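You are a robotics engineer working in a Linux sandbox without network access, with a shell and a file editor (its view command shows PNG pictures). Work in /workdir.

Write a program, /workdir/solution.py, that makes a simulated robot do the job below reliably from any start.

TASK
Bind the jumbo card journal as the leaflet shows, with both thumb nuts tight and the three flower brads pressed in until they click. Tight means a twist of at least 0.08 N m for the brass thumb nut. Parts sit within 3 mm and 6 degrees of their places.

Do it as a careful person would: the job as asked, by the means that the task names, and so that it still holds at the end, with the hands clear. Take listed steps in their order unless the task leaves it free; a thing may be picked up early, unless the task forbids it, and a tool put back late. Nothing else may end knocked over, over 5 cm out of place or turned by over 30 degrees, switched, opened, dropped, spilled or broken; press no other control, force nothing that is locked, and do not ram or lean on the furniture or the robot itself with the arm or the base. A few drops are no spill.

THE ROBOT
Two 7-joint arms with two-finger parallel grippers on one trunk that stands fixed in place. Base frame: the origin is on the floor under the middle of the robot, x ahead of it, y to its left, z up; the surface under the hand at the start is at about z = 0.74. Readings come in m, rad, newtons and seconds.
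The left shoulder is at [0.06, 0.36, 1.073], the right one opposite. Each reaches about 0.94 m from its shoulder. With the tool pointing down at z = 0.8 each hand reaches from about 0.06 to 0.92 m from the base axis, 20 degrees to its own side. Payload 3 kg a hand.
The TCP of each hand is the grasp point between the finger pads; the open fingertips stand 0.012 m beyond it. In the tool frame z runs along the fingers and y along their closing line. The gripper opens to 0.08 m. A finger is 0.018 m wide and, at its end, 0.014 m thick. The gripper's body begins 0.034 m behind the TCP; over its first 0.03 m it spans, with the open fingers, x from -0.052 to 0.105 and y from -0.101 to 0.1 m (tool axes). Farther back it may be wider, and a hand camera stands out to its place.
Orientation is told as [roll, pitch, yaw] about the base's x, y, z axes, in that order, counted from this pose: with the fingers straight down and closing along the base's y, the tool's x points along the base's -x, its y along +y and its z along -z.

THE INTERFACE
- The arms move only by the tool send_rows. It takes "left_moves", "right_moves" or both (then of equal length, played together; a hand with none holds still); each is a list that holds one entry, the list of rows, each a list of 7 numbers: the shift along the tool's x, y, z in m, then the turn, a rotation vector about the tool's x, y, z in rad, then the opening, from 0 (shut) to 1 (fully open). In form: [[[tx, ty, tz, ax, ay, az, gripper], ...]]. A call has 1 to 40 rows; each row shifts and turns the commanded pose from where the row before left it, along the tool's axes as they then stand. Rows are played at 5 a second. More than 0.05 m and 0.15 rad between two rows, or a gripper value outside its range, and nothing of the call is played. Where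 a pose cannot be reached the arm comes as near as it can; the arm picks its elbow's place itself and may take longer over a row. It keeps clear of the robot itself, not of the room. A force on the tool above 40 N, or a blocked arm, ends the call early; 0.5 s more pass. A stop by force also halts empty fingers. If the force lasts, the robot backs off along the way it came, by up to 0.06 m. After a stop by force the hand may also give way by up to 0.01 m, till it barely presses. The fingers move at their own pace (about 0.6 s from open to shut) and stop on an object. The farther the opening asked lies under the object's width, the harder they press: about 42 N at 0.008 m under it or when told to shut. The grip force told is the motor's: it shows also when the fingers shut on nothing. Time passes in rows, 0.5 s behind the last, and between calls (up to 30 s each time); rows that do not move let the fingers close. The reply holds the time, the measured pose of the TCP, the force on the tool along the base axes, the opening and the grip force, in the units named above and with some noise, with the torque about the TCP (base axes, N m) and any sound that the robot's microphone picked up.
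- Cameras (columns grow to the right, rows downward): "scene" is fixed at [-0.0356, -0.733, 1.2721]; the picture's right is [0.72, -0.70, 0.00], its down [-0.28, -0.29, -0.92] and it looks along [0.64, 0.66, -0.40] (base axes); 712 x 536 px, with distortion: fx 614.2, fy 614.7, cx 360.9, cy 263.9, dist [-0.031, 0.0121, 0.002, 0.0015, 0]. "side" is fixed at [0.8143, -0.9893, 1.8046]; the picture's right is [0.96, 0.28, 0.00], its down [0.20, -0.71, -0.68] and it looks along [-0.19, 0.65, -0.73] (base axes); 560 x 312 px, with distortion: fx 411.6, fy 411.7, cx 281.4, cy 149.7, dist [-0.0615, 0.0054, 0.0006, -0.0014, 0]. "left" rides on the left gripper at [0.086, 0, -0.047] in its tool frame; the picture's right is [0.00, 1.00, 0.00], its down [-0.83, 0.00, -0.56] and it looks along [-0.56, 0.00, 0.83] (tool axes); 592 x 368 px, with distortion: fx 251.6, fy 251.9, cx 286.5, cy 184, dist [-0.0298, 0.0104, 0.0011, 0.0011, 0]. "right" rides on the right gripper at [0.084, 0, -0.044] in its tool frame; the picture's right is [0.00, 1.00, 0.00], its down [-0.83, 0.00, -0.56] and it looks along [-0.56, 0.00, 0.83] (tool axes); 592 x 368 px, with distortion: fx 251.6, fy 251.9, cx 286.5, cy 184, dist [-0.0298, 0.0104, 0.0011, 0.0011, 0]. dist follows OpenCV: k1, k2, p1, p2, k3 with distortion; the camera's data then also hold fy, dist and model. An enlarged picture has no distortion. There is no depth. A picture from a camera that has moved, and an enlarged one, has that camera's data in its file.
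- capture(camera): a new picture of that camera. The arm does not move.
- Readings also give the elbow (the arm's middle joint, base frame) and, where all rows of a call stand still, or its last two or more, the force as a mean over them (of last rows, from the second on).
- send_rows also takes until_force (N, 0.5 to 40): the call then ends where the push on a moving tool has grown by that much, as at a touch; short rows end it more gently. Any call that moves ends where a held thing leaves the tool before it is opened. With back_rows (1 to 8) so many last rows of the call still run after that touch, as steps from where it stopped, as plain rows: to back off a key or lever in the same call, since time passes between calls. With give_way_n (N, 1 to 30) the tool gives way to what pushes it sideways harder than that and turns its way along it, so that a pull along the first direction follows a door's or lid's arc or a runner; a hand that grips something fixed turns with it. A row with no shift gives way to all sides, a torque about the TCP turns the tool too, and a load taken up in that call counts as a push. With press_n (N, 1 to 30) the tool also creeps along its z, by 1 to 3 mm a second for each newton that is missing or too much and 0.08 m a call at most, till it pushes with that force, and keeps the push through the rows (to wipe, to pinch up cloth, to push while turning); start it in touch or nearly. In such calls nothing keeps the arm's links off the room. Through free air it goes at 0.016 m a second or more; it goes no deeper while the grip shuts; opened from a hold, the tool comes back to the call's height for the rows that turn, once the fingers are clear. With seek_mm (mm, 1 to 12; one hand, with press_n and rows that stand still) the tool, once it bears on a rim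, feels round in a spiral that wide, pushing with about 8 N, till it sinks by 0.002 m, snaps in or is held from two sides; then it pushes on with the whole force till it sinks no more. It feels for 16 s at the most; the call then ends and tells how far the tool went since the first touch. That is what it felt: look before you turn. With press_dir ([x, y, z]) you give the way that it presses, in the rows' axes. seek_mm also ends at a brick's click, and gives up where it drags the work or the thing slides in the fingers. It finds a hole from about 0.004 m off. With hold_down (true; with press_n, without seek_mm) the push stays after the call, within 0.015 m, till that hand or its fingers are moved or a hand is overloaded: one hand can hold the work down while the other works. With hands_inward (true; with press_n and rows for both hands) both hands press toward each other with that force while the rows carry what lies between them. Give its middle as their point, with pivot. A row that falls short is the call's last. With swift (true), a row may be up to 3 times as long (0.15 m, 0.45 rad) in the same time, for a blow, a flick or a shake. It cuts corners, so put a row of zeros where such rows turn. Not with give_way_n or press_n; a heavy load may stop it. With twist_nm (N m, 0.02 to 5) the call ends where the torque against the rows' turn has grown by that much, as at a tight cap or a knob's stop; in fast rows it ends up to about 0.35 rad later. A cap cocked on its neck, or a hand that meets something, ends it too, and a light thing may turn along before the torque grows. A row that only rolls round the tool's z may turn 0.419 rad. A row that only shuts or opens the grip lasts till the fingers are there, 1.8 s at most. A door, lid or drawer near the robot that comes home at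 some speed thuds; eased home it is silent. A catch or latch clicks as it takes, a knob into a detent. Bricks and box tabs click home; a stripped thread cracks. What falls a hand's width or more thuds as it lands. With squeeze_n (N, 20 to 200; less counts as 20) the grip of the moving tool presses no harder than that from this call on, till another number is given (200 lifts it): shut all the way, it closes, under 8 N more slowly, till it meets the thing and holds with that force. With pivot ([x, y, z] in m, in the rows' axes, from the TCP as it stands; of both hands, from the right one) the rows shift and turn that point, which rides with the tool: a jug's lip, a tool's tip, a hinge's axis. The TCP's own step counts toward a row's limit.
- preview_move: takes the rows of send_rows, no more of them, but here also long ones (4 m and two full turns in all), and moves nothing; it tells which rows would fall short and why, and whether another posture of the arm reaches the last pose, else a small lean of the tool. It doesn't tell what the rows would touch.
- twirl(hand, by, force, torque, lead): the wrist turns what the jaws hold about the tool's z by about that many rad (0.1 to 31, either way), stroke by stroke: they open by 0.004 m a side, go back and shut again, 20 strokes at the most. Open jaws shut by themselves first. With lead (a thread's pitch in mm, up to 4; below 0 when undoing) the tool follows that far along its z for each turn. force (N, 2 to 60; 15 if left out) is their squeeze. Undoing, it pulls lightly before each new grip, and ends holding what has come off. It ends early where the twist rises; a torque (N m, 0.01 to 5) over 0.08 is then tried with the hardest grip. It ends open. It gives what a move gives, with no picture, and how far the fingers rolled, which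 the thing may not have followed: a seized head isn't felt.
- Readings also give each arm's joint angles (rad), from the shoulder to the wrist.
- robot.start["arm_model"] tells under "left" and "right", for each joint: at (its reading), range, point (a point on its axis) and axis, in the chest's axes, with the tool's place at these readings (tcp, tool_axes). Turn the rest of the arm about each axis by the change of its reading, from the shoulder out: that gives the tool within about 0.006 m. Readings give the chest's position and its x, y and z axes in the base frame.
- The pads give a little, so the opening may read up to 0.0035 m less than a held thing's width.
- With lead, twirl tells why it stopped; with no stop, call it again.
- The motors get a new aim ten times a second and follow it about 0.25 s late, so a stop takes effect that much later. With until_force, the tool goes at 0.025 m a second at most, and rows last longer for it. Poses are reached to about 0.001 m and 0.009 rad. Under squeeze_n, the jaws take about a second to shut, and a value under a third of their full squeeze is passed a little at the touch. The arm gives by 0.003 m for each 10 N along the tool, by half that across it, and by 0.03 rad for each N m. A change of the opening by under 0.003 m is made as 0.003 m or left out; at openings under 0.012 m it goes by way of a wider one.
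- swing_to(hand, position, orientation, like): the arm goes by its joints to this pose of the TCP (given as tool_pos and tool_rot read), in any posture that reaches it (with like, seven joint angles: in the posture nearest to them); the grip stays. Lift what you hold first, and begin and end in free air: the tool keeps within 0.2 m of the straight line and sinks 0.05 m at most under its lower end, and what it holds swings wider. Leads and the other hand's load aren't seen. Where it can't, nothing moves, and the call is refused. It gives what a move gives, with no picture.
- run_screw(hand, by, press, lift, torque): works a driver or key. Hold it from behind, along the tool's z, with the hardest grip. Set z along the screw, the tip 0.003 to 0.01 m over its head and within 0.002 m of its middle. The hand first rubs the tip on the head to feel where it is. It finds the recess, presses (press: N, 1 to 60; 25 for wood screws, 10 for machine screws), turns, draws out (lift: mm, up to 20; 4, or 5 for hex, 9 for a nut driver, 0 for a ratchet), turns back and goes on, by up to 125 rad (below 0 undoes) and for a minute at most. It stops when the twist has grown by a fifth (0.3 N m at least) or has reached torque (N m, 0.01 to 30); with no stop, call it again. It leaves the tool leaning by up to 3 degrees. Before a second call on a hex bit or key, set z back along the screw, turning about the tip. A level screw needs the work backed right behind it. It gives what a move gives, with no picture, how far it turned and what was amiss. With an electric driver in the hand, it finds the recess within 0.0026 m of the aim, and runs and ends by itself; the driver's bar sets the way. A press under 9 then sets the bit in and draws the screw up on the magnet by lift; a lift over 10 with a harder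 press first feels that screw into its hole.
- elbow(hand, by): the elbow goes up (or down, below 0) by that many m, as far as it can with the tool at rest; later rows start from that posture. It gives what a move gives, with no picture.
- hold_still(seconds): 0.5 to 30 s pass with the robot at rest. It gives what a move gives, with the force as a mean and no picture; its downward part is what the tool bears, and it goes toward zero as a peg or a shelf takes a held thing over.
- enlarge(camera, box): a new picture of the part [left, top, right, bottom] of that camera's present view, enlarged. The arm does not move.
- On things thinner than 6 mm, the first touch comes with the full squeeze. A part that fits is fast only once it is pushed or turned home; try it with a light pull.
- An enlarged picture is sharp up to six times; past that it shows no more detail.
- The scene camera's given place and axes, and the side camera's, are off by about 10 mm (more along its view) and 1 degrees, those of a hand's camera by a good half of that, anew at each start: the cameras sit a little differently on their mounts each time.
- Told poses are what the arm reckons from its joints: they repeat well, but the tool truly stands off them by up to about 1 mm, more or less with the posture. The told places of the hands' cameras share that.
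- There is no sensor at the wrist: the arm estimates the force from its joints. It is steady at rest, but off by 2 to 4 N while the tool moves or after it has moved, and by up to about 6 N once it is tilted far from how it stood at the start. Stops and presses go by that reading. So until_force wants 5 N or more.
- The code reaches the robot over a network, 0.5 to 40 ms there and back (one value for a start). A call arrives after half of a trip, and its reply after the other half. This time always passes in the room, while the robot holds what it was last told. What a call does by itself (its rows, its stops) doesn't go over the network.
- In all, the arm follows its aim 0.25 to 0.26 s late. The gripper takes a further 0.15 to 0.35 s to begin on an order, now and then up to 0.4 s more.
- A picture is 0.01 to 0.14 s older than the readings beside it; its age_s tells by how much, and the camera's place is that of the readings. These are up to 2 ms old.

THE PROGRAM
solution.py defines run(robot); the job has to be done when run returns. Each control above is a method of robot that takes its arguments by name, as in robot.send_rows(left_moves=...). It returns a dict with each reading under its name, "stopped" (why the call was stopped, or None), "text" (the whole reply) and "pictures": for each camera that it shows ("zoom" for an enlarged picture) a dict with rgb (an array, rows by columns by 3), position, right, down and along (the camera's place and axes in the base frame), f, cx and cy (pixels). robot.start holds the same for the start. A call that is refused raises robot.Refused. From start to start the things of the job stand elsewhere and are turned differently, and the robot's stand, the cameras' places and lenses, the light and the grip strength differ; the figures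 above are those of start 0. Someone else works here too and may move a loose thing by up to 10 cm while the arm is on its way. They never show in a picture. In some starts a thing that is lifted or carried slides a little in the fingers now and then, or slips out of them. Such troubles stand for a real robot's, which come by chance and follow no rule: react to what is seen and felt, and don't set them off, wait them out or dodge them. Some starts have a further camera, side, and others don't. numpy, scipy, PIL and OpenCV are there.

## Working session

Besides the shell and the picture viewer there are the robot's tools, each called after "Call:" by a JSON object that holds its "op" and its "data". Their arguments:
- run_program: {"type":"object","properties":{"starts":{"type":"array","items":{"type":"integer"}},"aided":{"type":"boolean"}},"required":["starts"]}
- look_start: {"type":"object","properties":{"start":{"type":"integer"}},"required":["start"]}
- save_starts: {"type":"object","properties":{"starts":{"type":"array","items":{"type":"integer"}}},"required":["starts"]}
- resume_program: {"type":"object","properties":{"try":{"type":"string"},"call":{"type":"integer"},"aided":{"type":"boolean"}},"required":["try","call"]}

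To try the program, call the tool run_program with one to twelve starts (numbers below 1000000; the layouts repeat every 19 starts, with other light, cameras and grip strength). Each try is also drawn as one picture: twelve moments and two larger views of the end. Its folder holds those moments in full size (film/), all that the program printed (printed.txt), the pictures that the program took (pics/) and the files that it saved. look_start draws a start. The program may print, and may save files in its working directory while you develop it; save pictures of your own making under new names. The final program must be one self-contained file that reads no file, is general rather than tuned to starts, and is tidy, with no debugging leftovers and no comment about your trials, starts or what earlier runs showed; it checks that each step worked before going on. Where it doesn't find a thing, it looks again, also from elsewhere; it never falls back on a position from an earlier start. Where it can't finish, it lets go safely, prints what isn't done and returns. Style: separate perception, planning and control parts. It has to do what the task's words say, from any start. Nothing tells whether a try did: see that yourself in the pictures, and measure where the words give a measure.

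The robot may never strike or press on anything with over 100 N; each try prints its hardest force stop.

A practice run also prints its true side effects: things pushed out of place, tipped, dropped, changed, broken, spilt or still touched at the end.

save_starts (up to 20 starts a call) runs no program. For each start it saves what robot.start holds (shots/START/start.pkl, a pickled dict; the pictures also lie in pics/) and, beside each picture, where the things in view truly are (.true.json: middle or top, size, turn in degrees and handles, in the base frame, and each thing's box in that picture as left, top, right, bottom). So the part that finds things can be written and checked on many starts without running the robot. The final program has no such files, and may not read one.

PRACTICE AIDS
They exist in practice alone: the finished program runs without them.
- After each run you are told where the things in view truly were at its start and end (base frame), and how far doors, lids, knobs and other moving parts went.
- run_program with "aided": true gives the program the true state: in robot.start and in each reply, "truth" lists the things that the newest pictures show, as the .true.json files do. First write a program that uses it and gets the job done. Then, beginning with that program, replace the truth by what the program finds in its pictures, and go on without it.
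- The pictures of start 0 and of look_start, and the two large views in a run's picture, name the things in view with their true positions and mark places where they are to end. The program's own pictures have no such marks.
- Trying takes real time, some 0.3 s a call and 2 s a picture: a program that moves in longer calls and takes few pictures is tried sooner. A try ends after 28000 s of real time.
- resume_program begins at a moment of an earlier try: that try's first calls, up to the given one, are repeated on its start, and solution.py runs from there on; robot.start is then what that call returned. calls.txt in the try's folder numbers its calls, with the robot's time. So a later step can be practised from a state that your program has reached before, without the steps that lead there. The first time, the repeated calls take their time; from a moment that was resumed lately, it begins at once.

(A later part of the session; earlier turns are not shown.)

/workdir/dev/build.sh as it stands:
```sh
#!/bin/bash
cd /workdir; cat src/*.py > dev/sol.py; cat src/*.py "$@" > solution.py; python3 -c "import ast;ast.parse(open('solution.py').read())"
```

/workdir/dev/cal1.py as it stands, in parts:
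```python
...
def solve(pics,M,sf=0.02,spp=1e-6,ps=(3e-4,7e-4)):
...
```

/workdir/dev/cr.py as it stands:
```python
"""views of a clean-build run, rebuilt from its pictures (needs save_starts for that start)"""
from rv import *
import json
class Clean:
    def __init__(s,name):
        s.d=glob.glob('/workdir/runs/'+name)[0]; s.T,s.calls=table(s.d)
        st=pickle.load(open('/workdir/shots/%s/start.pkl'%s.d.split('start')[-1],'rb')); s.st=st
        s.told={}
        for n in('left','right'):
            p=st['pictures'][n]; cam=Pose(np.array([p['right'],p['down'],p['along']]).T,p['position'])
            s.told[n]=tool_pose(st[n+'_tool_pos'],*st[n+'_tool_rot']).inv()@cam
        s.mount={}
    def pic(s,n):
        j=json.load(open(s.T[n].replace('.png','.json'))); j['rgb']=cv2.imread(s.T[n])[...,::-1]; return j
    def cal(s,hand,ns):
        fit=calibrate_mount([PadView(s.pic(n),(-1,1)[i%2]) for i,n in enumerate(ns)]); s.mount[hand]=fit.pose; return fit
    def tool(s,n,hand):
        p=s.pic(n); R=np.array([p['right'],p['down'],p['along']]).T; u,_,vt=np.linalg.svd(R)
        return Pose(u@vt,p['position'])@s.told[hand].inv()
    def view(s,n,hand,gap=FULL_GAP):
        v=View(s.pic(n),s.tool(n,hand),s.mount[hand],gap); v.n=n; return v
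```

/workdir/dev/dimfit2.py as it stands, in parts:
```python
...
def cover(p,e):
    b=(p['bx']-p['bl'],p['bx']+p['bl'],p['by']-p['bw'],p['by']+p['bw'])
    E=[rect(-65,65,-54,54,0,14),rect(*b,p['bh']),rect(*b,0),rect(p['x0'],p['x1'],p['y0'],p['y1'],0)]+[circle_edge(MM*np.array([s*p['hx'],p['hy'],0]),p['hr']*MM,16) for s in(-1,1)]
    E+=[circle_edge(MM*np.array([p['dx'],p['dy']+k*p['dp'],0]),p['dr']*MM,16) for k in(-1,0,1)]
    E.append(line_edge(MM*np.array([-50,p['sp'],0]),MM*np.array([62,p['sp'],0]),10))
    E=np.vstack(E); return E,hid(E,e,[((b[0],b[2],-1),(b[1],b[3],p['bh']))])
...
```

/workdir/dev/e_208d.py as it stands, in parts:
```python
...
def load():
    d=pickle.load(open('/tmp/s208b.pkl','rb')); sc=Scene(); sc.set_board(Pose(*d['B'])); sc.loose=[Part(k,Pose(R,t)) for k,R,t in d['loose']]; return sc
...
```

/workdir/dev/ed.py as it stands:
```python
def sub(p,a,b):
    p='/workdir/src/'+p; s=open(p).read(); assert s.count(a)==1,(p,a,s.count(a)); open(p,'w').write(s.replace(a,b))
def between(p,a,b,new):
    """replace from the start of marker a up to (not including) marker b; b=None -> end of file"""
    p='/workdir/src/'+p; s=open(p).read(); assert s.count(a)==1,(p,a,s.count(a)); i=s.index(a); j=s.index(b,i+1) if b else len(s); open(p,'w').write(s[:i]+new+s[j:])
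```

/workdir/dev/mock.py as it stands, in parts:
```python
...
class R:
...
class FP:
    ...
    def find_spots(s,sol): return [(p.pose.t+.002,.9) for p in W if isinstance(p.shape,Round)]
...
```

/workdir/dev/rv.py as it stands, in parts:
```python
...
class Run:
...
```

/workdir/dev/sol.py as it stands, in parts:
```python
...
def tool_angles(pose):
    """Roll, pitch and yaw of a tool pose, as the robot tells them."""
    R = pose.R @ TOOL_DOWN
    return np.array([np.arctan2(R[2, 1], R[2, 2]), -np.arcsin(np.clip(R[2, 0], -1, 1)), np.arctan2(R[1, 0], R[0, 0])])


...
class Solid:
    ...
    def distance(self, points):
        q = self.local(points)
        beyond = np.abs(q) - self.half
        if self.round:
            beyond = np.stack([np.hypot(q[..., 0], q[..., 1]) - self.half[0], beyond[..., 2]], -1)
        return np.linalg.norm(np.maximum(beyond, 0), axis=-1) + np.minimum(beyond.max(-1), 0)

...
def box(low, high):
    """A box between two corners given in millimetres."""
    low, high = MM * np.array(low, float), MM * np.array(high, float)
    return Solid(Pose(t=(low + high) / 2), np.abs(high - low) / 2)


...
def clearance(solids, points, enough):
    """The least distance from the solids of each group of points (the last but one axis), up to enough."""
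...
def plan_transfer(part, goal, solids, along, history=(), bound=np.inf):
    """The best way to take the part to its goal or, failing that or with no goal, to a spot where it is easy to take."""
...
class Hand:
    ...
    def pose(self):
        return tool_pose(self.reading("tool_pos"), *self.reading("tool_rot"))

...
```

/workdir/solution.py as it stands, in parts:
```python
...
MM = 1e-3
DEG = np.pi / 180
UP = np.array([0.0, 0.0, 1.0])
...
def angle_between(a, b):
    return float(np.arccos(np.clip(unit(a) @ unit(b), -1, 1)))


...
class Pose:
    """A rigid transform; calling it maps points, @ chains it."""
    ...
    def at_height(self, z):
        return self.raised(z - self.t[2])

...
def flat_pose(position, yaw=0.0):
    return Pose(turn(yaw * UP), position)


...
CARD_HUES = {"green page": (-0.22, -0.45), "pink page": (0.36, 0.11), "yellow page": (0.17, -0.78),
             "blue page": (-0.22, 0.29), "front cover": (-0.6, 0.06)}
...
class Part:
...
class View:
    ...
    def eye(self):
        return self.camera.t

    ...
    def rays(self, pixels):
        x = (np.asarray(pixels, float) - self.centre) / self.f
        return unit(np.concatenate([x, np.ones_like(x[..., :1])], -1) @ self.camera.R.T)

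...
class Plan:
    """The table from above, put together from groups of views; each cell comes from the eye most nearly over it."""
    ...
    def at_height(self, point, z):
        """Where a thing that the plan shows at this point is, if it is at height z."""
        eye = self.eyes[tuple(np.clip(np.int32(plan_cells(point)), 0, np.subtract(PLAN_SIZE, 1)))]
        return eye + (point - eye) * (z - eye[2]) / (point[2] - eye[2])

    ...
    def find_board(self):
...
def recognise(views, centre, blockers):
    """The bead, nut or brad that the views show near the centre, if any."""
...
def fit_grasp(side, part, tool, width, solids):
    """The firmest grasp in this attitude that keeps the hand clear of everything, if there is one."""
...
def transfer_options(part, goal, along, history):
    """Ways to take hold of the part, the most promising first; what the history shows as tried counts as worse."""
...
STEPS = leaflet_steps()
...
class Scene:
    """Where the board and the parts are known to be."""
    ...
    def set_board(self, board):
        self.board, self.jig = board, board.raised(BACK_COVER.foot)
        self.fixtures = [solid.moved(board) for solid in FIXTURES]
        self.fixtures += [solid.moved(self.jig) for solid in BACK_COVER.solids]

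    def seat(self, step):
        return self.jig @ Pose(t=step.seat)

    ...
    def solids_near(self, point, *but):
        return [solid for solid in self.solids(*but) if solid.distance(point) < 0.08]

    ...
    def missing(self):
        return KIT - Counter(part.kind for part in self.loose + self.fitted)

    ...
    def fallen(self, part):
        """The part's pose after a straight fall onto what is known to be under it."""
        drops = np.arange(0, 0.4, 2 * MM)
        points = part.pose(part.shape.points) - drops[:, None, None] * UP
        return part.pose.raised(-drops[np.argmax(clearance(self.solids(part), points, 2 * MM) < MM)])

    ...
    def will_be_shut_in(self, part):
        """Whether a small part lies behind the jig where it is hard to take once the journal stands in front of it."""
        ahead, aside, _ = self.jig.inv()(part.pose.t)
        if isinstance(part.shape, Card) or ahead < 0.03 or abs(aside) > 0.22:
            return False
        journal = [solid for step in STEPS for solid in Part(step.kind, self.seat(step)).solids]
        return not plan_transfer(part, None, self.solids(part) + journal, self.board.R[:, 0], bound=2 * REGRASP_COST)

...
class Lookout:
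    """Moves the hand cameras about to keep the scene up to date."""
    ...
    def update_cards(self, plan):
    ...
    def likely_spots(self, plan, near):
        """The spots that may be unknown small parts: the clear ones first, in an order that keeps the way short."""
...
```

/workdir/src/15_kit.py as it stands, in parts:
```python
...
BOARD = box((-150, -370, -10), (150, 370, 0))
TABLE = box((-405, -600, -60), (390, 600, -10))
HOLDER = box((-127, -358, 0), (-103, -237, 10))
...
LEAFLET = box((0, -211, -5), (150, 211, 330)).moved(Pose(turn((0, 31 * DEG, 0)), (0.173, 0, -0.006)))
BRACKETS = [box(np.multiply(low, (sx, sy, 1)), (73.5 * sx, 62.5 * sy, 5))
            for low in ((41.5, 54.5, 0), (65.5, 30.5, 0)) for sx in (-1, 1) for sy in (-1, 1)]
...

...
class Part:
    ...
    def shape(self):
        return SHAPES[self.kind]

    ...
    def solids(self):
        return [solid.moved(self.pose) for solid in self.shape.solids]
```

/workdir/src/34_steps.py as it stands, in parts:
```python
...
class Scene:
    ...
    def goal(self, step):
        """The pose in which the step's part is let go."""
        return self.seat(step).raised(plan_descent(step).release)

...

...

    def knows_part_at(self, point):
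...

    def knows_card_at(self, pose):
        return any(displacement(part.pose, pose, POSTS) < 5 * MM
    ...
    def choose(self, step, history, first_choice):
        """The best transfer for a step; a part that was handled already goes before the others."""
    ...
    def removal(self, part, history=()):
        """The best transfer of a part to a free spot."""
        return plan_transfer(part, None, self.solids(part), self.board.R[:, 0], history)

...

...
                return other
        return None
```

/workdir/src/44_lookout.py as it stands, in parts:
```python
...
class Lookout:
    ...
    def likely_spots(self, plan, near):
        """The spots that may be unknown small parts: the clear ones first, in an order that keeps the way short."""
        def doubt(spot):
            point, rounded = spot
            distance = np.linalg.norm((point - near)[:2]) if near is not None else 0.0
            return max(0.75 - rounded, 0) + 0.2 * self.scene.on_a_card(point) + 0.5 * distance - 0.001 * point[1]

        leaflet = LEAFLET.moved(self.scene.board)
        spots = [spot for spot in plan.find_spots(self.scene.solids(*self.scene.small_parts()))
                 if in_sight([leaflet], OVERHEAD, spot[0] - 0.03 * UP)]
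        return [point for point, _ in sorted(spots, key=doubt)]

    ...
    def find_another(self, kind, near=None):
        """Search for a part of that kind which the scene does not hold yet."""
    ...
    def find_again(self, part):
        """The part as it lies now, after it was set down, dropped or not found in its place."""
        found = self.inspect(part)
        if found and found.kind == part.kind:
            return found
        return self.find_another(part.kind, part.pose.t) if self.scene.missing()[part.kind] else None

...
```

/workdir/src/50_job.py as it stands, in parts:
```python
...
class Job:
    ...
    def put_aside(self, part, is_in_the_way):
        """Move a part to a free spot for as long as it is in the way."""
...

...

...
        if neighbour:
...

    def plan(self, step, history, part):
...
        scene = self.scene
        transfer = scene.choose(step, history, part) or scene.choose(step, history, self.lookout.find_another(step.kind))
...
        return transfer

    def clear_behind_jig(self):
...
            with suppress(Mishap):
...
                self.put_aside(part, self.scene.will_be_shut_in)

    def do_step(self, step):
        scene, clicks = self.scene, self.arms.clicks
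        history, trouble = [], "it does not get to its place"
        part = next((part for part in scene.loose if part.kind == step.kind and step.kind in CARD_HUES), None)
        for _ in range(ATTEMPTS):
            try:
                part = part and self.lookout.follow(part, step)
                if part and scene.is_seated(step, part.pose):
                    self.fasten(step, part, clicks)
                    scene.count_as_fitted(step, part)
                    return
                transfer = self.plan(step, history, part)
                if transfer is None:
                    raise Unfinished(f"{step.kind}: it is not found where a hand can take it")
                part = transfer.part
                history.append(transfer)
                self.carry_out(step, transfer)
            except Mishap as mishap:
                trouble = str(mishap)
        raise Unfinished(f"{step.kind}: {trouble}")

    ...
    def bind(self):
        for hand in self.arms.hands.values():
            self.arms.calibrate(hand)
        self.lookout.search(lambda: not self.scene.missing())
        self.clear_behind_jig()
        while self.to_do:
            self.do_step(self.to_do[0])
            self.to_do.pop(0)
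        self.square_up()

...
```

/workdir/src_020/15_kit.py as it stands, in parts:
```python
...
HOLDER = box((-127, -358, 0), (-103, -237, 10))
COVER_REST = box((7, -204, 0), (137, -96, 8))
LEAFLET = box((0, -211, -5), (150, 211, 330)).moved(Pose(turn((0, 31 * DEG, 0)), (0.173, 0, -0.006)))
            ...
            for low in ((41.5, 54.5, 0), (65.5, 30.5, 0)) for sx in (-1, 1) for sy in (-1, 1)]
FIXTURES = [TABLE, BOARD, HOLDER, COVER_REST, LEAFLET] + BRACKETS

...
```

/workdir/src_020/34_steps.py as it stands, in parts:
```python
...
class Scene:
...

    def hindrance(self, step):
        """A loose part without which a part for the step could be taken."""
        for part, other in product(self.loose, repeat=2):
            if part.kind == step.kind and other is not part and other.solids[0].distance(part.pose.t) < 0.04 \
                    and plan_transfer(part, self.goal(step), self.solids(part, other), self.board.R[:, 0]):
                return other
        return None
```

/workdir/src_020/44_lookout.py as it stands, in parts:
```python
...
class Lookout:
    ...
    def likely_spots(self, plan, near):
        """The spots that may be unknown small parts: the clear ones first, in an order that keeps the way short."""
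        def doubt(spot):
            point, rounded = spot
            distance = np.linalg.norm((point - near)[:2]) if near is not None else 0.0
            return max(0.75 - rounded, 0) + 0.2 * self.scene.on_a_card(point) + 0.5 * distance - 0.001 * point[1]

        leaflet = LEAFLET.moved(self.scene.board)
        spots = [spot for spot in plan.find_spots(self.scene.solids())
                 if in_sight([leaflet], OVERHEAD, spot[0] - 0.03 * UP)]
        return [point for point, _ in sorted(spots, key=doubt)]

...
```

View /workdir/pics/m.png

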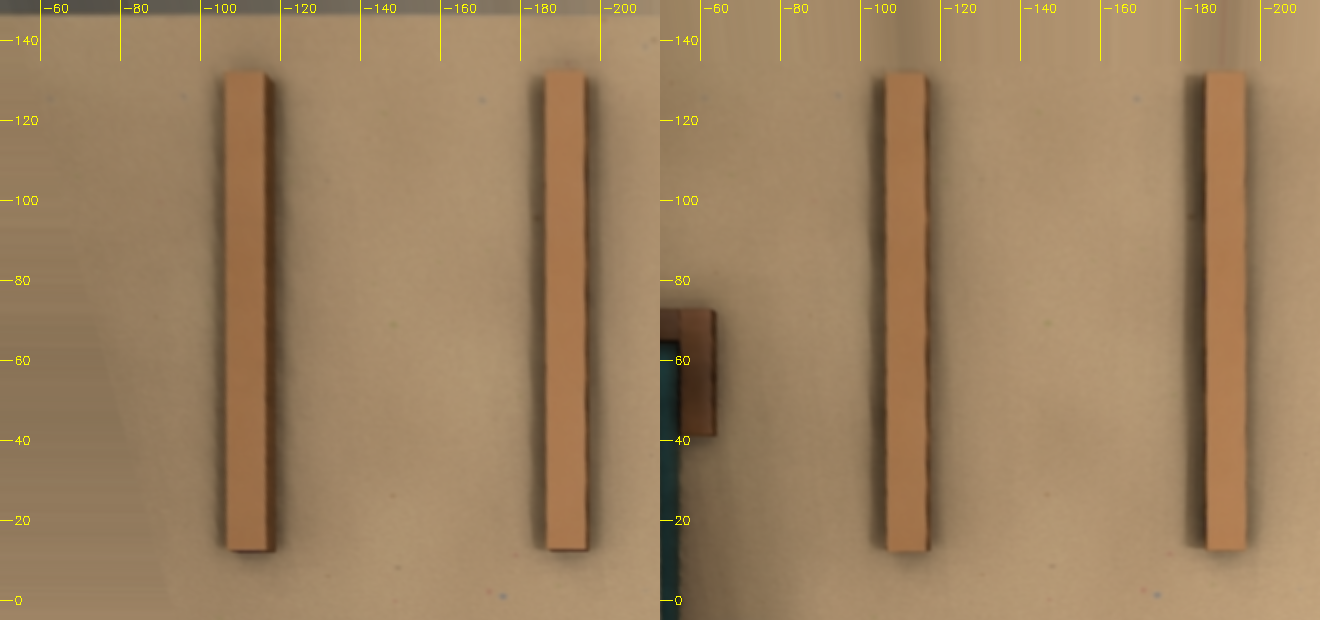

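```bash
cd /workdir && grep -n "COVER_REST\|hindrance" -r src dev/mock.py dev/spy.py; cat > /tmp/e2.py <<'EOF'
from ed import *
sub('15_kit.py','COVER_REST = box((7, -204, 0), (137, -96, 8))','COVER_REST = [box((12, y - 5, 0), (132, y + 5, 8)) for y in (-110, -190)]')
sub('15_kit.py','FIXTURES = [TABLE, BOARD, HOLDER, COVER_REST, LEAFLET] + BRACKETS','FIXTURES = [TABLE, BOARD, HOLDER, LEAFLET] + COVER_REST + BRACKETS')
sub('34_steps.py','''    def knows_part_at(self, point):
        return any(np.linalg.norm(part.pose.t - point) < 0.011
                   for part in self.loose + self.fitted if isinstance(part.shape, Round))
''','''    def small_parts(self):
        return [part for part in self.loose + self.fitted if isinstance(part.shape, Round)]

    def knows_part_at(self, point):
        return any(np.linalg.norm(part.pose.t - point) < 0.011 for part in self.small_parts())
''')
sub('44_lookout.py','plan.find_spots(self.scene.solids())','plan.find_spots(self.scene.solids(*self.scene.small_parts()))')
sub('34_steps.py','''    def hindrance(self, step):
        """A loose part without which a part for the step could be taken."""
        for part, other in product(self.loose, repeat=2):
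            if part.kind == step.kind and other is not part and other.solids[0].distance(part.pose.t) < 0.04 \\
                    and plan_transfer(part, self.goal(step), self.solids(part, other), self.board.R[:, 0]):
                return other
        return None
''','''    def hindrance(self, part):
        """A loose neighbour without which the part could be taken."""
        for other in self.loose:
            if other is not part and clearance(other.solids, part.pose(part.shape.points), 0.04) < 0.035 \\
                    and plan_transfer(part, None, self.solids(part, other), self.board.R[:, 0]):
                return other
        return None
''')
between('50_job.py','    def plan(self, step, history, part):','    def do_step(self, step):','''    def make_room(self, part):
        """Look closely at a neighbour that keeps the hand from a part, and move it if it really does."""
        def blocked(_neighbour=None):
            return self.scene.removal(part) is None

        neighbour = blocked() and self.scene.hindrance(part)
        if neighbour:
            self.put_aside(self.lookout.find_again(neighbour), blocked)

    def plan(self, step, history, part):
        """The next transfer for a step; if there is none, the table is searched and room is made round its parts."""
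        scene = self.scene
        transfer = scene.choose(step, history, part) or scene.choose(step, history, self.lookout.find_another(step.kind))
        for other in list(scene.loose):
            if transfer is None and other.kind == step.kind:
                self.make_room(other)
                transfer = scene.choose(step, history, other)
        return transfer

    def clear_behind_jig(self):
        for part in filter(self.scene.will_be_shut_in, list(self.scene.loose)):
            with suppress(Mishap):
                self.make_room(part)
                self.put_aside(part, self.scene.will_be_shut_in)

''')
EOF
cat dev/ed.py; dev/py /tmp/e2.py; sed -n 50,95p src/50_job.py; cat dev/mock.py
```

```text
src/50_job.py:59:        neighbour = None if transfer else scene.hindrance(step)
src/34_steps.py:148:    def hindrance(self, step):
src/15_kit.py:135:COVER_REST = box((7, -204, 0), (137, -96, 8))
src/15_kit.py:139:FIXTURES = [TABLE, BOARD, HOLDER, COVER_REST, LEAFLET] + BRACKETS
def sub(p,a,b):
    p='/workdir/src/'+p; s=open(p).read(); assert s.count(a)==1,(p,a,s.count(a)); open(p,'w').write(s.replace(a,b))
def between(p,a,b,new):
    """replace from the start of marker a up to (not including) marker b; b=None -> end of file"""
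    p='/workdir/src/'+p; s=open(p).read(); assert s.count(a)==1,(p,a,s.count(a)); i=s.index(a); j=s.index(b,i+1) if b else len(s); open(p,'w').write(s[:i]+new+s[j:])
            history.append(transfer)
            with suppress(Mishap):
                self.carry_out(None, transfer)
            part = self.lookout.find_again(part)

    def make_room(self, part):
        """Look closely at a neighbour that keeps the hand from a part, and move it if it really does."""
        def blocked(_neighbour=None):
            return self.scene.removal(part) is None

        neighbour = blocked() and self.scene.hindrance(part)
        if neighbour:
            self.put_aside(self.lookout.find_again(neighbour), blocked)

    def plan(self, step, history, part):
        """The next transfer for a step; if there is none, the table is searched and room is made round its parts."""
        scene = self.scene
        transfer = scene.choose(step, history, part) or scene.choose(step, history, self.lookout.find_another(step.kind))
        for other in list(scene.loose):
            if transfer is None and other.kind == step.kind:
                self.make_room(other)
                transfer = scene.choose(step, history, other)
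        return transfer

    def clear_behind_jig(self):
        for part in filter(self.scene.will_be_shut_in, list(self.scene.loose)):
            with suppress(Mishap):
                self.make_room(part)
                self.put_aside(part, self.scene.will_be_shut_in)

    def do_step(self, step):
        scene, clicks = self.scene, self.arms.clicks
        history, trouble = [], "it does not get to its place"
        part = next((part for part in scene.loose if part.kind == step.kind and step.kind in CARD_HUES), None)
        for _ in range(ATTEMPTS):
            try:
                part = part and self.lookout.follow(part, step)
                if part and scene.is_seated(step, part.pose):
                    self.fasten(step, part, clicks)
                    scene.count_as_fitted(step, part)
                    return
                transfer = self.plan(step, history, part)
                if transfer is None:
                    raise Unfinished(f"{step.kind}: it is not found where a hand can take it")
                part = transfer.part
                history.append(transfer)
"""logic-only mock: python3 dev/mock.py LAYOUT SEED P_TROUBLE ; perception is replaced by truth"""
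import sys,os,time; sys.path[:0]=['/workdir/dev','/workdir']
import numpy as np, solution as S
from solution import *
import e_plan
lay,seed,ptr=int(sys.argv[1]),int(sys.argv[2]),float(sys.argv[3]); rng=np.random.default_rng(seed)
B,P=e_plan.scene(lay); B=Pose(B.R,B.t); W=[Part(p.kind,Pose(p.pose.R,p.pose.t)) for p in P]
for k,n in (KIT-Counter(p.kind for p in W)).items():
    for i in range(n): W.append(Part(k,Pose(t=(0.4,rng.uniform(-.4,.4),0.74+SHAPES[k].foot))))
for k,n in (Counter(p.kind for p in W)-KIT).items():
    for i in range(n): W.remove([p for p in W if p.kind==k][-1])
FIX=[x.moved(B) for x in FIXTURES]; os.makedirs(f'/tmp/mock/{lay}',exist_ok=True); os.chdir(f'/tmp/mock/{lay}')
def rest(p):
    a=p.pose.axis; t=angle_between(a,UP)/DEG
    n=UP if t<45 else -UP if t>135 else unit(a*(1,1,0)); v=np.cross(a,n); q=p.pose.turned(unit(v)*angle_between(a,n),p.pose.t)
    O=FIX+[x.moved(B.raised(.0024)) for x in BACK_COVER.solids[:2]]+[x for o in W if o is not p for x in o.solids]; q=q.at_height(.84); d=np.arange(0,.11,.0003)
    p.pose=q.raised(-d[np.argmax(clearance(O,q(p.shape.points)-d[:,None,None]*UP,.002)<.0002)]); L('  rest',p.kind,(p.pose.t-B.t).round(3))
class R:
    class Refused(Exception): pass
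    def __init__(s): s.T={'left':tool_pose((.664,.13,1.05)),'right':tool_pose((.52,-.36,1.07))}; s.g={'left':.08,'right':.08}; s.held={}; s.t=0; s.clicked=set(); s.start=s.rd()
    def rd(s,**k):
        d=dict(time_s=s.t,stopped=None,text='')
        for h,T in s.T.items(): d.update({h+'_tool_pos':T.t,h+'_tool_rot':tool_angles(T),h+'_finger_gap':s.g[h],h+'_contact_force':[0,0,0],h+'_joint angles':[0]*7})
        return {**d,**k}
    def capture(s,camera): return {'pictures':{camera:dict(rgb=np.zeros((368,592,3),np.uint8),f=251,cx=290,cy=184)}}
    def enlarge(s,camera,box): assert all(type(b) is int for b in box) and box[2]<=592 and box[3]<=368 and min(box)>=0,box; s.cam=camera; return {'pictures':{'zoom':dict(rgb=np.zeros((8,8,3),np.uint8),f=251,cx=4,cy=4)}}
    def twirl(s,hand,by,**k): s.t+=14; return s.rd(stopped='the twist at the wrist rose to the torque asked for')
    def send_rows(s,left_moves=None,right_moves=None,**k):
        h='left' if left_moves else 'right'; rows=(left_moves or right_moves)[0]; assert 0<len(rows)<=40; s.t+=.5; ex={}; side=1 if h=='left' else -1
        for r in rows:
            r=np.array(r); assert np.linalg.norm(r[:3])<=.05 and np.linalg.norm(r[3:6])<=(.419 if not r[:5].any() else .15),r
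            T=s.T[h]=s.T[h]@Pose(turn(r[3:6]),r[:3]); s.t+=.2; g=r[6]*.08
            if stretch(side,T)>.719 or abs(wrist_turn(side,T))>2.85: L('!! out of reach',stretch(side,T),wrist_turn(side,T))
            if hand_clearance(FIX,T,round(s.g[h],3),.001)[0]<-.003: L('!! collision',T.t)
            if h in s.held:
                p,H=s.held[h]; p.pose=T@H
                if p.shape is NUT and r[5]>.3: p.pose=p.pose.at_height(max(p.pose.t[2]-r[5]*.000127,.8147)); s.held[h]=p,T.inv()@p.pose
                if g>s.g[h]+.001:
                    del s.held[h]; s.g[h]=g
                    if np.linalg.norm((p.pose.t-B.t)[:2])>.065: rest(p)
                    elif p.shape is BEAD: p.pose=p.pose.at_height(max([.7524]+[q.pose.t[2] for q in W if isinstance(q.shape,Card) and np.linalg.norm((q.pose.t-B.t)[:2])<.01])+BEAD.foot)
                elif np.linalg.norm(r[:3])>.01 and rng.random()<ptr/10:
                    del s.held[h]; s.g[h]=g; p.pose=p.pose.shifted(rng.normal(size=3)*.015); rest(p); return s.rd(stopped='left the tool')
                elif np.linalg.norm(r[:3])>.01 and rng.random()<ptr/10: s.held[h]=p,H.turned((0,rng.normal()*.1,0),H.t).shifted(rng.normal(size=3)*(.002,0,.001))
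            else:
                for p in W:
                    q=T.inv()(p.pose(p.shape.handle.pose.t)); w=2*np.abs((T.inv()@p.pose).R[1])@(p.shape.handle.half*(1,1,0)) if isinstance(p.shape,Card) else 2*p.shape.radius
                    if abs(q[0])<.018 and abs(q[1])<s.g[h]/2-w/2 and -.002<q[2]<.017 and g<w<s.g[h]: s.held[h]=p,(T.inv()@p.pose).shifted((0,-q[1],0)); g=w-.001
                    elif p.shape is BRAD and s.g[h]==0 and np.linalg.norm(q)<.008 and p not in s.clicked: s.clicked.add(p); ex['heard']='snap'
                    elif .06<np.linalg.norm(q)<.1 and np.linalg.norm((p.pose.t-B.t)[:2])>.07 and rng.random()<ptr/300: p.pose=p.pose.shifted(np.r_[-.05,rng.normal()*.03,0]); rest(p); L('!! moved',p.kind)
                s.g[h]=g
        return s.rd(**ex)
robot=R()
def truth_fit(shape,pose,tol):
    c=[p for p in W if p.shape is shape and np.linalg.norm(p.pose.t-pose.t)<tol]
    return Fit(right_way_up(c[0]),.9,99) if c else Fit(pose,.2,99)
class FP:
    def __init__(s,g): pass
    def find_board(s): return B
    def find_card(s,k,*a): return Fit([p for p in W if p.kind==k][0].pose,.9,99)
    def find_spots(s,sol): return [(p.pose.t+.002,.9) for p in W if isinstance(p.shape,Round)]
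def rec(v,c,b):
    q=[p for p in W if isinstance(p.shape,Round) and np.abs(p.pose.t-c).max()<.011]; return Part(q[0].kind,q[0].pose) if q else None
def inh(v,sh,held):
    p,H=s=robot.held[robot.cam]; return Fit(Pose(frame_about(-H.axis),H.t) if sh.reversible and H.axis@held.axis<0 else H,.9,99)
S.Plan=FP; S.recognise=rec; S.calibrate_mount=lambda v:Fit(nominal_mount(),1,99); S.fit_lying_card=lambda v,p,b,*a:truth_fit(p.shape,p.pose,.008); S.fit_below=lambda v,p,b:truth_fit(p.shape,p.pose,.003)
S.fit_in_hand=inh; S.fit_landmark=lambda v,s,p,b:Fit(Pose(t=p),.9,99); S.fit_on_seat=lambda v,s,p,b:truth_fit(s,p,.005)
t0=time.time(); S.run(robot); print(lay,'robot s',round(robot.t),'cpu',round(time.time()-t0)); os.system("grep -E -A14 'CRASH' log.txt; grep -E '!!|MISHAP' log.txt | cut -c1-38 | sort | uniq -c | sort -rn | head -8")
```

```bash
cd /workdir && cat > /tmp/e3.py <<'EOF'
from ed import *
sub('50_job.py','''            if transfer is None and other.kind == step.kind:
''','''            if transfer is None and other.kind == step.kind and other in scene.loose:
''')
sub('50_job.py','''        for part in filter(self.scene.will_be_shut_in, list(self.scene.loose)):
            with suppress(Mishap):
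                self.make_room(part)
                self.put_aside(part, self.scene.will_be_shut_in)
''','''        """Move the small parts out from behind the jig that the growing journal would shut in."""
        for part in list(self.scene.loose):
            if part in self.scene.loose and self.scene.will_be_shut_in(part):
                with suppress(Mishap):
                    self.make_room(part)
                    self.put_aside(part, self.scene.will_be_shut_in)
''')
sub('50_job.py','''        self.clear_behind_jig()
        while self.to_do:
''','''        while self.to_do:
            if self.to_do[0].kind in CARD_HUES:
                self.clear_behind_jig()
''')
EOF
dev/py /tmp/e3.py; dev/build.sh; cp dev/solution_020.py solution.py
cat > dev/e_dead.py <<'EOF'
"""map of places where a bead cannot be taken: e_dead.py JIGX JIGY NFITTED"""
from rv import *
jx,jy,n=float(sys.argv[1]),float(sys.argv[2]),int(sys.argv[3])
sc=Scene(); sc.set_board(flat_pose((jx,jy,0.75),0))
sc.loose=[Part('front cover',flat_pose((jx+.072,jy-.15,0.7604),0))] if n<15 else []
sc.fitted=[Part(s.kind,sc.seat(s)) for s in STEPS[:n]]
S=sc.solids()
def can(p):
    for o in transfer_options(p,None,np.array([1.,0,0]),()):
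        if fit_grasp(o.side,p,o.attitude,o.width,S): return True
    return False
for x in np.arange(165,-110,-20):
    row=''
    for y in np.arange(160,-241,-20):
        p=Part('brown bead',Pose(t=(jx+x*MM,jy+y*MM,0.83))); p.pose=sc.fallen(p)
        for z in (0.7445,0.7545):
            if abs(p.pose.t[2]-z)<2.1*MM: p.pose=p.pose.at_height(z)
        top=p.pose.t[2]>0.757
        row+=('_' if top else '.') if can(p) else ('x' if top else '#')
    print(f'{x:5d}',row,flush=True)
EOF
nohup dev/py dev/e_dead.py 0.715 -0.03 13 > /tmp/dead13.txt 2>&1 &
cat runs/020_start216/printed.txt; cat runs/020_start210/printed.txt; grep -c . runs/020_start216/calls.txt
```

```text
pink page: it slipped out of the fingers.
pink page: its place is not to be seen.
pink page: its place is not to be seen.
pink page: its place is not to be seen.
pink page: its place is not to be seen.
pink page: its place is not to be seen.
nut: the hand did not arrive.
The journal is bound: both nuts are tight and the three brads have clicked.
The journal is bound: both nuts are tight and the three brads have clicked.
1312
```

```bash
cd /workdir && cat > dev/e_list.py <<'EOF'
from cr import *
np.set_printoptions(precision=3,suppress=True,linewidth=150)
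r=Clean(sys.argv[1]); lo,hi=int(sys.argv[2]),int(sys.argv[3]); last=None
for n in r.calls:
    if lo<=n<=hi:
        t=r.tool(n,'right')
        if last is None or np.linalg.norm(t.t-last)>0.001: print(n,*np.round(t.t*1000).astype(int),end=' | ')
        last=t.t
EOF
dev/py dev/e_list.py 020_start216 400 760
```

```text
403 716 -87 850 | 406 750 -38 855 | 409 798 -62 855 | 412 754 16 855 | 415 493 29 784 | 421 750 -38 849 | 423 749 -38 833 | 425 750 -38 813 | 429 750 -38 849 | 432 726 -62 855 | 435 678 -38 854 | 438 682 16 854 | 441 492 100 784 | 447 679 -37 850 | 449 677 -39 835 | 451 677 -39 815 | 455 677 -38 850 | 461 790 244 838 | 465 825 341 822 | 469 853 136 886 | 472 743 -40 855 | 476 712 -86 854 | 480 720 -113 855 | 485 852 233 796 | 492 703 -79 850 | 497 759 -154 848 | 501 735 9 867 | 504 643 -114 867 | 507 744 -173 880 | 511 710 29 903 | 514 641 -106 862 | 517 710 -164 904 | 520 670 37 926 | 523 605 -101 885 | 526 669 -57 855 | 530 714 -86 855 | 534 759 -57 855 | 539 710 -165 903 | 542 669 36 926 | 545 605 -101 885 | 551 715 -87 855 | 555 670 -117 856 | 559 740 -103 855 | 567 710 -165 904 | 571 670 36 926 | 574 605 -101 885 | 577 714 -85 855 | 581 745 -130 855 | 585 745 -41 855 | 591 710 -164 903 | 594 670 37 926 | 598 605 -101 885 | 601 670 -56 855 | 605 714 -87 855 | 609 759 -57 855 | 614 709 -164 904 | 617 670 37 926 | 620 604 -101 886 | 623 685 -131 855 | 627 686 -41 856 | 632 716 -86 855 | 637 709 -164 904 | 641 669 37 927 | 644 605 -101 885 | 648 667 -80 835 | 664 500 155 850 | 668 422 -34 869 | 672 386 114 831 | 678 685 -131 855 | 682 715 -86 855 | 686 685 -41 855 | 690 436 69 785 | 697 716 -86 849 | 701 716 -86 835 | 705 715 -86 816 | 711 716 -87 850 | 715 749 -38 855 | 718 798 -62 855 | 721 752 16 855 | 724 812 -111 793 | 731 750 -38 850 | 733 749 -38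 834 | 735 750 -38 815 | 739 749 -39 850 | 743 726 -62 855 | 746 678 -38 855 | 749 682 16 855 | 752 477 -42 784 | 759 678 -37 850 | 
```

```bash
cd /workdir && python3 dev/pic.py 020_start216 492-527 648-664 -s 0.55 -c 4 && echo ok
```

```text
ok
```

View /workdir/pics/m.png

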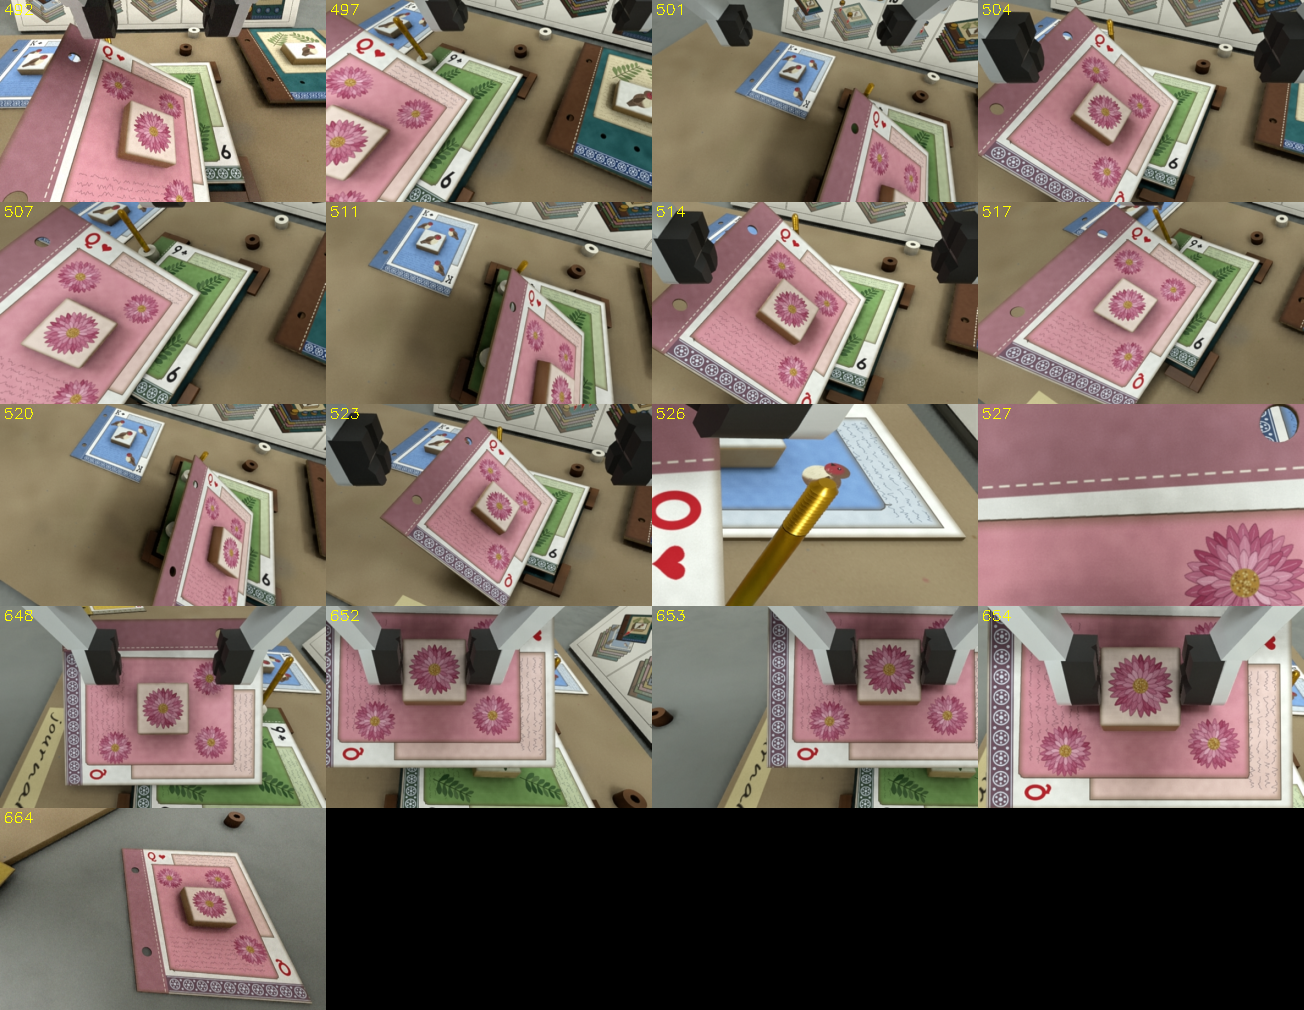

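```bash
cd /workdir && cat > /tmp/e4.py <<'EOF'
from ed import *
between('34_steps.py','    def choose(self, step, history, first_choice):','    def removal(self','''    def hides_place(self, step, part):
        return clearance(part.solids, self.jig(step.points), 0.02) < 0.015

    def choose(self, step, history, first_choice):
        """The best transfer for a step; a part that was handled already goes before the others."""
        parts = sorted((part for part in self.loose if part.kind == step.kind),
                       key=lambda part: (part is not first_choice, np.linalg.norm(part.pose.t - self.seat(step).t)))
        best = None
        for part in parts:
            goal = None if self.hides_place(step, part) else self.goal(step)
            bound = best.cost - 0.5 if best else np.inf
            best = plan_transfer(part, goal, self.solids(part), self.board.R[:, 0], history, bound) or best
            if best and part is first_choice:
                break
        return best

''')
EOF
dev/py /tmp/e4.py; grep -n "def clearance" -A16 src/10_geometry.py; dev/py dev/e_list.py 020_start210 20 620; echo; cat /tmp/dead13.txt
```

```text
160:def clearance(solids, points, enough):
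161-    """The least distance from the solids of each group of points (the last but one axis), up to enough."""
162-    every = points.reshape(-1, 3)
163-    low, high = every.min(0) - enough, every.max(0) + enough
164-    least = np.full(points.shape[:-2], enough)
165-    for solid in solids:
166-        if (solid.bounds[0] < high).all() and (solid.bounds[1] > low).all():
167-            least = np.minimum(least, solid.distance(points).min(-1))
168-    return least
169-
170-
171-def in_sight(solids, eye, points, grown=-0.03 * MM):
172-    seen = np.ones(np.shape(points)[:-1], bool)
173-    for solid in solids:
174-        seen &= ~solid.hides(eye, points, grown)
175-    return seen
176-
21 450 -500 1000 | 27 557 220 1029 | 35 556 -220 1029 | 44 736 219 1062 | 52 736 -220 1063 | 63 776 -65 854 | 67 730 -38 855 | 70 737 16 855 | 73 736 6 843 | 76 706 83 823 | 80 785 -61 824 | 83 586 -89 814 | 86 528 64 831 | 89 465 -75 833 | 92 690 -102 824 | 96 646 58 841 | 99 570 -75 843 | 102 727 -185 824 | 106 706 -22 840 | 110 611 -143 843 | 114 738 -233 824 | 118 688 -76 823 | 121 750 -143 861 | 125 665 -243 824 | 128 652 -79 841 | 132 552 -195 843 | 136 614 -258 815 | 140 600 -95 830 | 143 501 -211 833 | 147 527 -268 814 | 150 507 -105 831 | 153 412 -226 833 | 157 784 -313 825 | 160 795 -149 841 | 164 679 -249 843 | 167 642 -311 814 | 171 646 -148 831 | 174 535 -253 833 | 178 751 -346 825 | 181 768 -182 841 | 185 648 -278 843 | 188 635 -375 814 | 192 656 -212 831 | 195 535 -305 833 | 199 750 -470 824 | 203 796 -312 841 | 207 661 -384 843 | 211 583 -488 814 | 215 637 -333 831 | 218 499 -399 833 | 221 782 -519 824 | 224 799 -356 824 | 227 828 -441 861 | 230 733 -551 814 | 234 798 -400 831 | 238 655 -456 833 | 245 751 115 815 | 248 818 205 867 | 252 745 3 868 | 255 752 47 816 | 259 844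 89 862 | 262 779 -51 862 | 267 807 -357 834 | 271 788 -194 833 | 274 744 -282 819 | 280 751 102 815 | 284 820 191 868 | 288 743 -10 868 | 292 751 79 816 | 295 841 125 862 | 299 782 -17 863 | 302 752 62 816 | 306 843 106 861 | 309 780 -35 863 | 315 618 341 1029 | 323 617 -340 1029 | 332 783 301 1053 | 340 781 -300 1054 | 350 700 33 824 | 354 785 81 838 | 357 679 -78 877 | 361 597 17 828 | 364 525 -130 847 | 368 502 -11 814 | 375 729 -191 833 | 378 708 -27 849 | 381 648 -134 818 | 386 664 -247 833 | 390 652 -83 849 | 394 586 -187 818 | 397 530 -272 822 | 401 511 -108 838 | 404 415 -228 840 | 407 642 -314 823 | 410 645 -149 840 | 413 534 -254 842 | 417 783 -318 833 | 421 796 -154 849 | 425 716 -247 818 | 429 750 -346 834 | 433 768 -183 850 | 437 684 -273 818 | 442 508 149 1029 | 451 506 -150 1029 | 459 762 150 1053 | 467 761 -150 1053 | 478 699 28 824 | 481 784 76 838 | 484 677 -81 876 | 488 593 19 828 | 491 521 -128 847 | 494 499 -8 814 | 499 726 -184 833 | 503 706 -22 849 | 506 646 -129 817 | 509 662 -236 832 | 512 648 -72 848 | 516 584 -177 816 | 519 749 -343 833 | 523 767 -180 849 | 526 685 -270 818 | 529 746 -464 836 | 532 792 -306 853 | 535 695 -381 821 | 538 841 -392 843 | 541 889 -470 857 | 545 894 -317 856 | 548 849 -62 855 | 551 800 -38 855 | 555 804 16 855 | 559 674 -117 794 | 565 800 -38 850 | 567 800 -38 834 | 569 800 -38 815 | 573 800 -38 850 | 576 778 -61 855 | 579 730 -36 855 | 583 733 17 855 | 586 748 -235 793 | 592 729 -36 850 | 594 730 -37 834 | 596 730 -37 815 | 600 729 -36 850 | 603 678 -45 848 | 606 603 146 869 | 610 564 -2 830 | 614 720 -53 855 | 618 765 -83 855 | 
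  165 ......##.............
```

```bash
cd /workdir && dev/build.sh && cp dev/solution_020.py solution.py; cat > dev/e_210.py <<'EOF'
from cr import *
np.set_printoptions(precision=3,suppress=True,linewidth=150)
r=Clean('020_start210'); print(r.calls[:20])
print(r.cal('left',r.calls[4:6]+r.calls[8:10]).support, r.cal('right',r.calls[12:14]+r.calls[16:18]).support)
def survey(first):
    k=r.calls.index(first); ns=r.calls[k:k+24]
    return Plan([[r.view(n,('left','right')[g%2]) for n in ns[6*g:6*g+6]] for g in range(4)])
plan=survey(27); sc=Scene(); sc.set_board(plan.find_board()); lk=Lookout(None,sc); lk.update_cards(plan)
ns=[n for n in r.calls if 72<n<310]
for k in range(0,len(ns),3):
    vs=[r.view(n,'right') for n in ns[k:k+3]]
    A=np.zeros((3,3)); b=np.zeros(3)
    for v in vs: ray=v.rays(np.array(v.rgb.shape[1::-1])/2); M=np.eye(3)-np.outer(ray,ray); A+=M; b+=M@v.eye
    p=np.linalg.solve(A,b); part=recognise(vs,p,sc.solids_near(p)); print(ns[k],p,part and (part.kind,part.pose.t,round(angle_between(part.pose.axis,UP)/DEG,1)),flush=True)
    if part: sc.loose.append(part)
print(sc.missing())
print([ (p.round(3).tolist(),sc.knows_part_at(p)) for p in lk.likely_spots(survey(315),None)[:24]])
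d=json.load(open('/workdir/shots/210/pics/000_scene.true.json'))
for t in (d if isinstance(d,list) else d.get('things',d)):
    if 'bead' in t['name'] and not sc.knows_part_at(np.array(t['centre'])): print('unknown',t)
EOF
timeout 570 dev/py dev/e_210.py; cat /tmp/dead13.txt
```

```text
[1, 2, 3, 4, 5, 6, 10, 11, 12, 13, 14, 15, 16, 17, 21, 22, 23, 24, 27, 28]
0.9989569 0.9984484
73 [0.726 0.001 0.757] ('white bead', array([0.725, 0.004, 0.755]), 0.3)
83 [ 0.52  -0.035  0.747] ('brown bead', array([ 0.521, -0.032,  0.744]), 0.1)
92 [ 0.629 -0.04   0.757] None
102 [ 0.676 -0.116  0.757] ('brown bead', array([ 0.676, -0.116,  0.754]), 0.4)
114 [ 0.692 -0.161  0.757] ('brad', array([ 0.691, -0.161,  0.759]), 0.2)
125 [ 0.617 -0.172  0.757] ('white bead', array([ 0.616, -0.171,  0.755]), 0.2)
136 [ 0.566 -0.188  0.747] ('brad', array([ 0.564, -0.187,  0.749]), 0.1)
147 [ 0.476 -0.2    0.747] ('brown bead', array([ 0.477, -0.198,  0.744]), 0.1)
157 [ 0.748 -0.236  0.757] ('brown bead', array([ 0.749, -0.235,  0.754]), 0.3)
167 [ 0.602 -0.236  0.748] ('brown bead', array([ 0.603, -0.235,  0.744]), 0.4)
178 [ 0.717 -0.268  0.757] ('white bead', array([ 0.716, -0.266,  0.755]), 0.2)
188 [ 0.603 -0.296  0.748] ('brad', array([ 0.603, -0.294,  0.749]), 0.2)
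199 [ 0.731 -0.387  0.757] ('nut', array([ 0.731, -0.385,  0.757]), 0.2)
211 [ 0.567 -0.405  0.747] ('white bead', array([ 0.567, -0.403,  0.744]), 0.3)
221 [ 0.769 -0.435  0.757] None
230 [ 0.724 -0.466  0.747] ('nut', array([ 0.724, -0.462,  0.749]), 89.8)
245 [0.78  0.105 0.765] None
255 [0.779 0.034 0.765] None
267 [ 0.775 -0.278  0.768] None
280 [0.78  0.091 0.764] None
292 [0.779 0.067 0.765] None
302 [0.779 0.05  0.765] None
Counter({'brown bead': 1})
[([0.725, 0.002, 0.757], True), ([0.52, -0.032, 0.747], True), ([0.676, -0.118, 0.757], True), ([0.691, -0.16, 0.757], True), ([0.616, -0.171, 0.757], True), ([0.564, -0.186, 0.747], True), ([0.478, -0.2, 0.747], True), ([0.603, -0.236, 0.747], True), ([0.748, -0.239, 0.757], True), ([0.717, -0.266, 0.757], True), ([0.603, -0.293, 0.747], True), ([0.731, -0.386, 0.757], True), ([0.856, -0.394, 0.757], False), ([0.567, -0.403, 0.747], True), ([0.724, -0.463, 0.747], True), ([0.779, 0.097, 0.758], False), ([0.777, -0.202, 0.767], False), ([0.631, -0.044, 0.757], False), ([0.78, 0.075, 0.758], False), ([0.78, 0.051, 0.758], False), ([0.78, 0.035, 0.758], False), ([0.777, -0.281, 0.767], False), ([0.778, -0.244, 0.767], False), ([0.777, -0.26, 0.767], False)]
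unknown {'name': 'brown spacer bead', 'centre': [0.77, -0.438, 0.754], 'size': [0.015, 0.015, 0.009], 'yaw': 116.0, 'tilt': 0, 'foot_top_z': [0.75, 0.759], 'box': [597, 418, 612, 432]}
  165 ......##.............
  145 ......#......______..
  125 ......####..#______..
  105 .....####....______..
   85 .....#####...______..
   65 ....._______.______..
   45 ....._______.______..
   25 ....._______.______..
    5 ....._______.______..
  -15 ....._______.........
```

```bash
cd /workdir && pkill -f e_dead.py; cat > dev/e_room.py <<'EOF'
from rv import *
import time
def desc(t): return t and (t.final,round(float(t.cost),2),'LR'[t.grasp.side<0],np.round(tool_angles(t.grasp.tool)/DEG).tolist())
sc=Run('022_start208').scene(-1)
near=lambda p:min(sc.loose,key=lambda q:np.linalg.norm(q.pose.t-p))
bead=near((0.839,-0.104,0.754)); sc.loose.remove(near((0.81,-0.041,0.754))); cover=near((0.787,-0.18,0.76))
for y in (-0.176,-0.173):
    cover.pose=flat_pose((0.787,y,0.7604),0); t0=time.time()
    t=sc.removal(bead); h=None if t else sc.hindrance(bead)
    print(y,desc(t),h and h.kind,round(time.time()-t0),flush=True)
cover.pose=flat_pose((0.787,-0.1785,0.7604),0)
sc.loose=[p for p in sc.loose if p is bead or p.kind in('front cover','nut','brad')]
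sc.fitted=[Part(s.kind,sc.seat(s)) for s in STEPS[:13]]
t=sc.removal(bead); h=None if t else sc.hindrance(bead); print('step13',desc(t),h and (h.kind,desc(sc.removal(h))))
sc.loose.remove(cover); print(desc(sc.choose(STEPS[13],[],None)))
EOF
dev/build.sh dev/log.py dev/spy.py; (timeout 570 dev/py dev/e_room.py > /tmp/room.txt 2>&1 & timeout 570 dev/py dev/mock.py 3 1 0.1 > /tmp/mock3.txt 2>&1; wait); cat /tmp/room.txt /tmp/mock3.txt
```

```text
-0.176 None front cover 5
-0.173 None front cover 4
step13 None ('front cover', (False, 5.22, 'R', [0.0, -0.0, 90.0]))
(True, 2.13, 'R', [0.0, -14.0, 15.0])
      3   MISHAP the hand was stopped on its w
      3   MISHAP it slipped out of the fingers
white bead: it slipped out of the fingers.
front cover: it slipped out of the fingers.
front cover: it slipped out of the fingers.
The journal is bound: both nuts are tight and the three brads have clicked.
3 robot s 1144 cpu 64
```

```bash
cd /workdir && (timeout 280 dev/py dev/mock.py 8 2 0.15 > /tmp/mock8.txt 2>&1 & timeout 280 dev/py dev/mock.py 13 4 0.1 > /tmp/mock13.txt 2>&1; wait);  (timeout 280 dev/py dev/mock.py 1 3 0.2 > /tmp/mock1.txt 2>&1 & timeout 280 dev/py dev/mock.py 7 5 0.2 > /tmp/mock7.txt 2>&1; wait); tail -n 4 /tmp/mock{8,13,1,7}.txt; grep -l CRASH /tmp/mock/{8,13,1,7}/log.txt; python3 dev/unused.py; awk 'length>122' dev/sol.py
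```

```text
==> /tmp/mock8.txt <==
blue page: it slipped out of the fingers.
nut: it slipped out of the fingers.
The journal is bound: both nuts are tight and the three brads have clicked.
8 robot s 1223 cpu 44

==> /tmp/mock13.txt <==
brad: it slipped out of the fingers.
brad: it slipped out of the fingers.
The journal is bound: both nuts are tight and the three brads have clicked.
13 robot s 1219 cpu 100

==> /tmp/mock1.txt <==
brown bead: it slipped out of the fingers.
yellow page: it slipped out of the fingers.
The journal is bound: both nuts are tight and the three brads have clicked.
1 robot s 1109 cpu 31

==> /tmp/mock7.txt <==
nut: it slipped out of the fingers.
nut: it slipped out of the fingers.
The journal is bound: both nuts are tight and the three brads have clicked.
7 robot s 1693 cpu 113
def run
2263 lines; longest 122 ; >120: 12 >130: 0
```

```bash
cd /workdir && dev/build.sh dev/log.py dev/spy.py && rm -rf src_023 && cp -r src src_023
```

```text
(no output)
```

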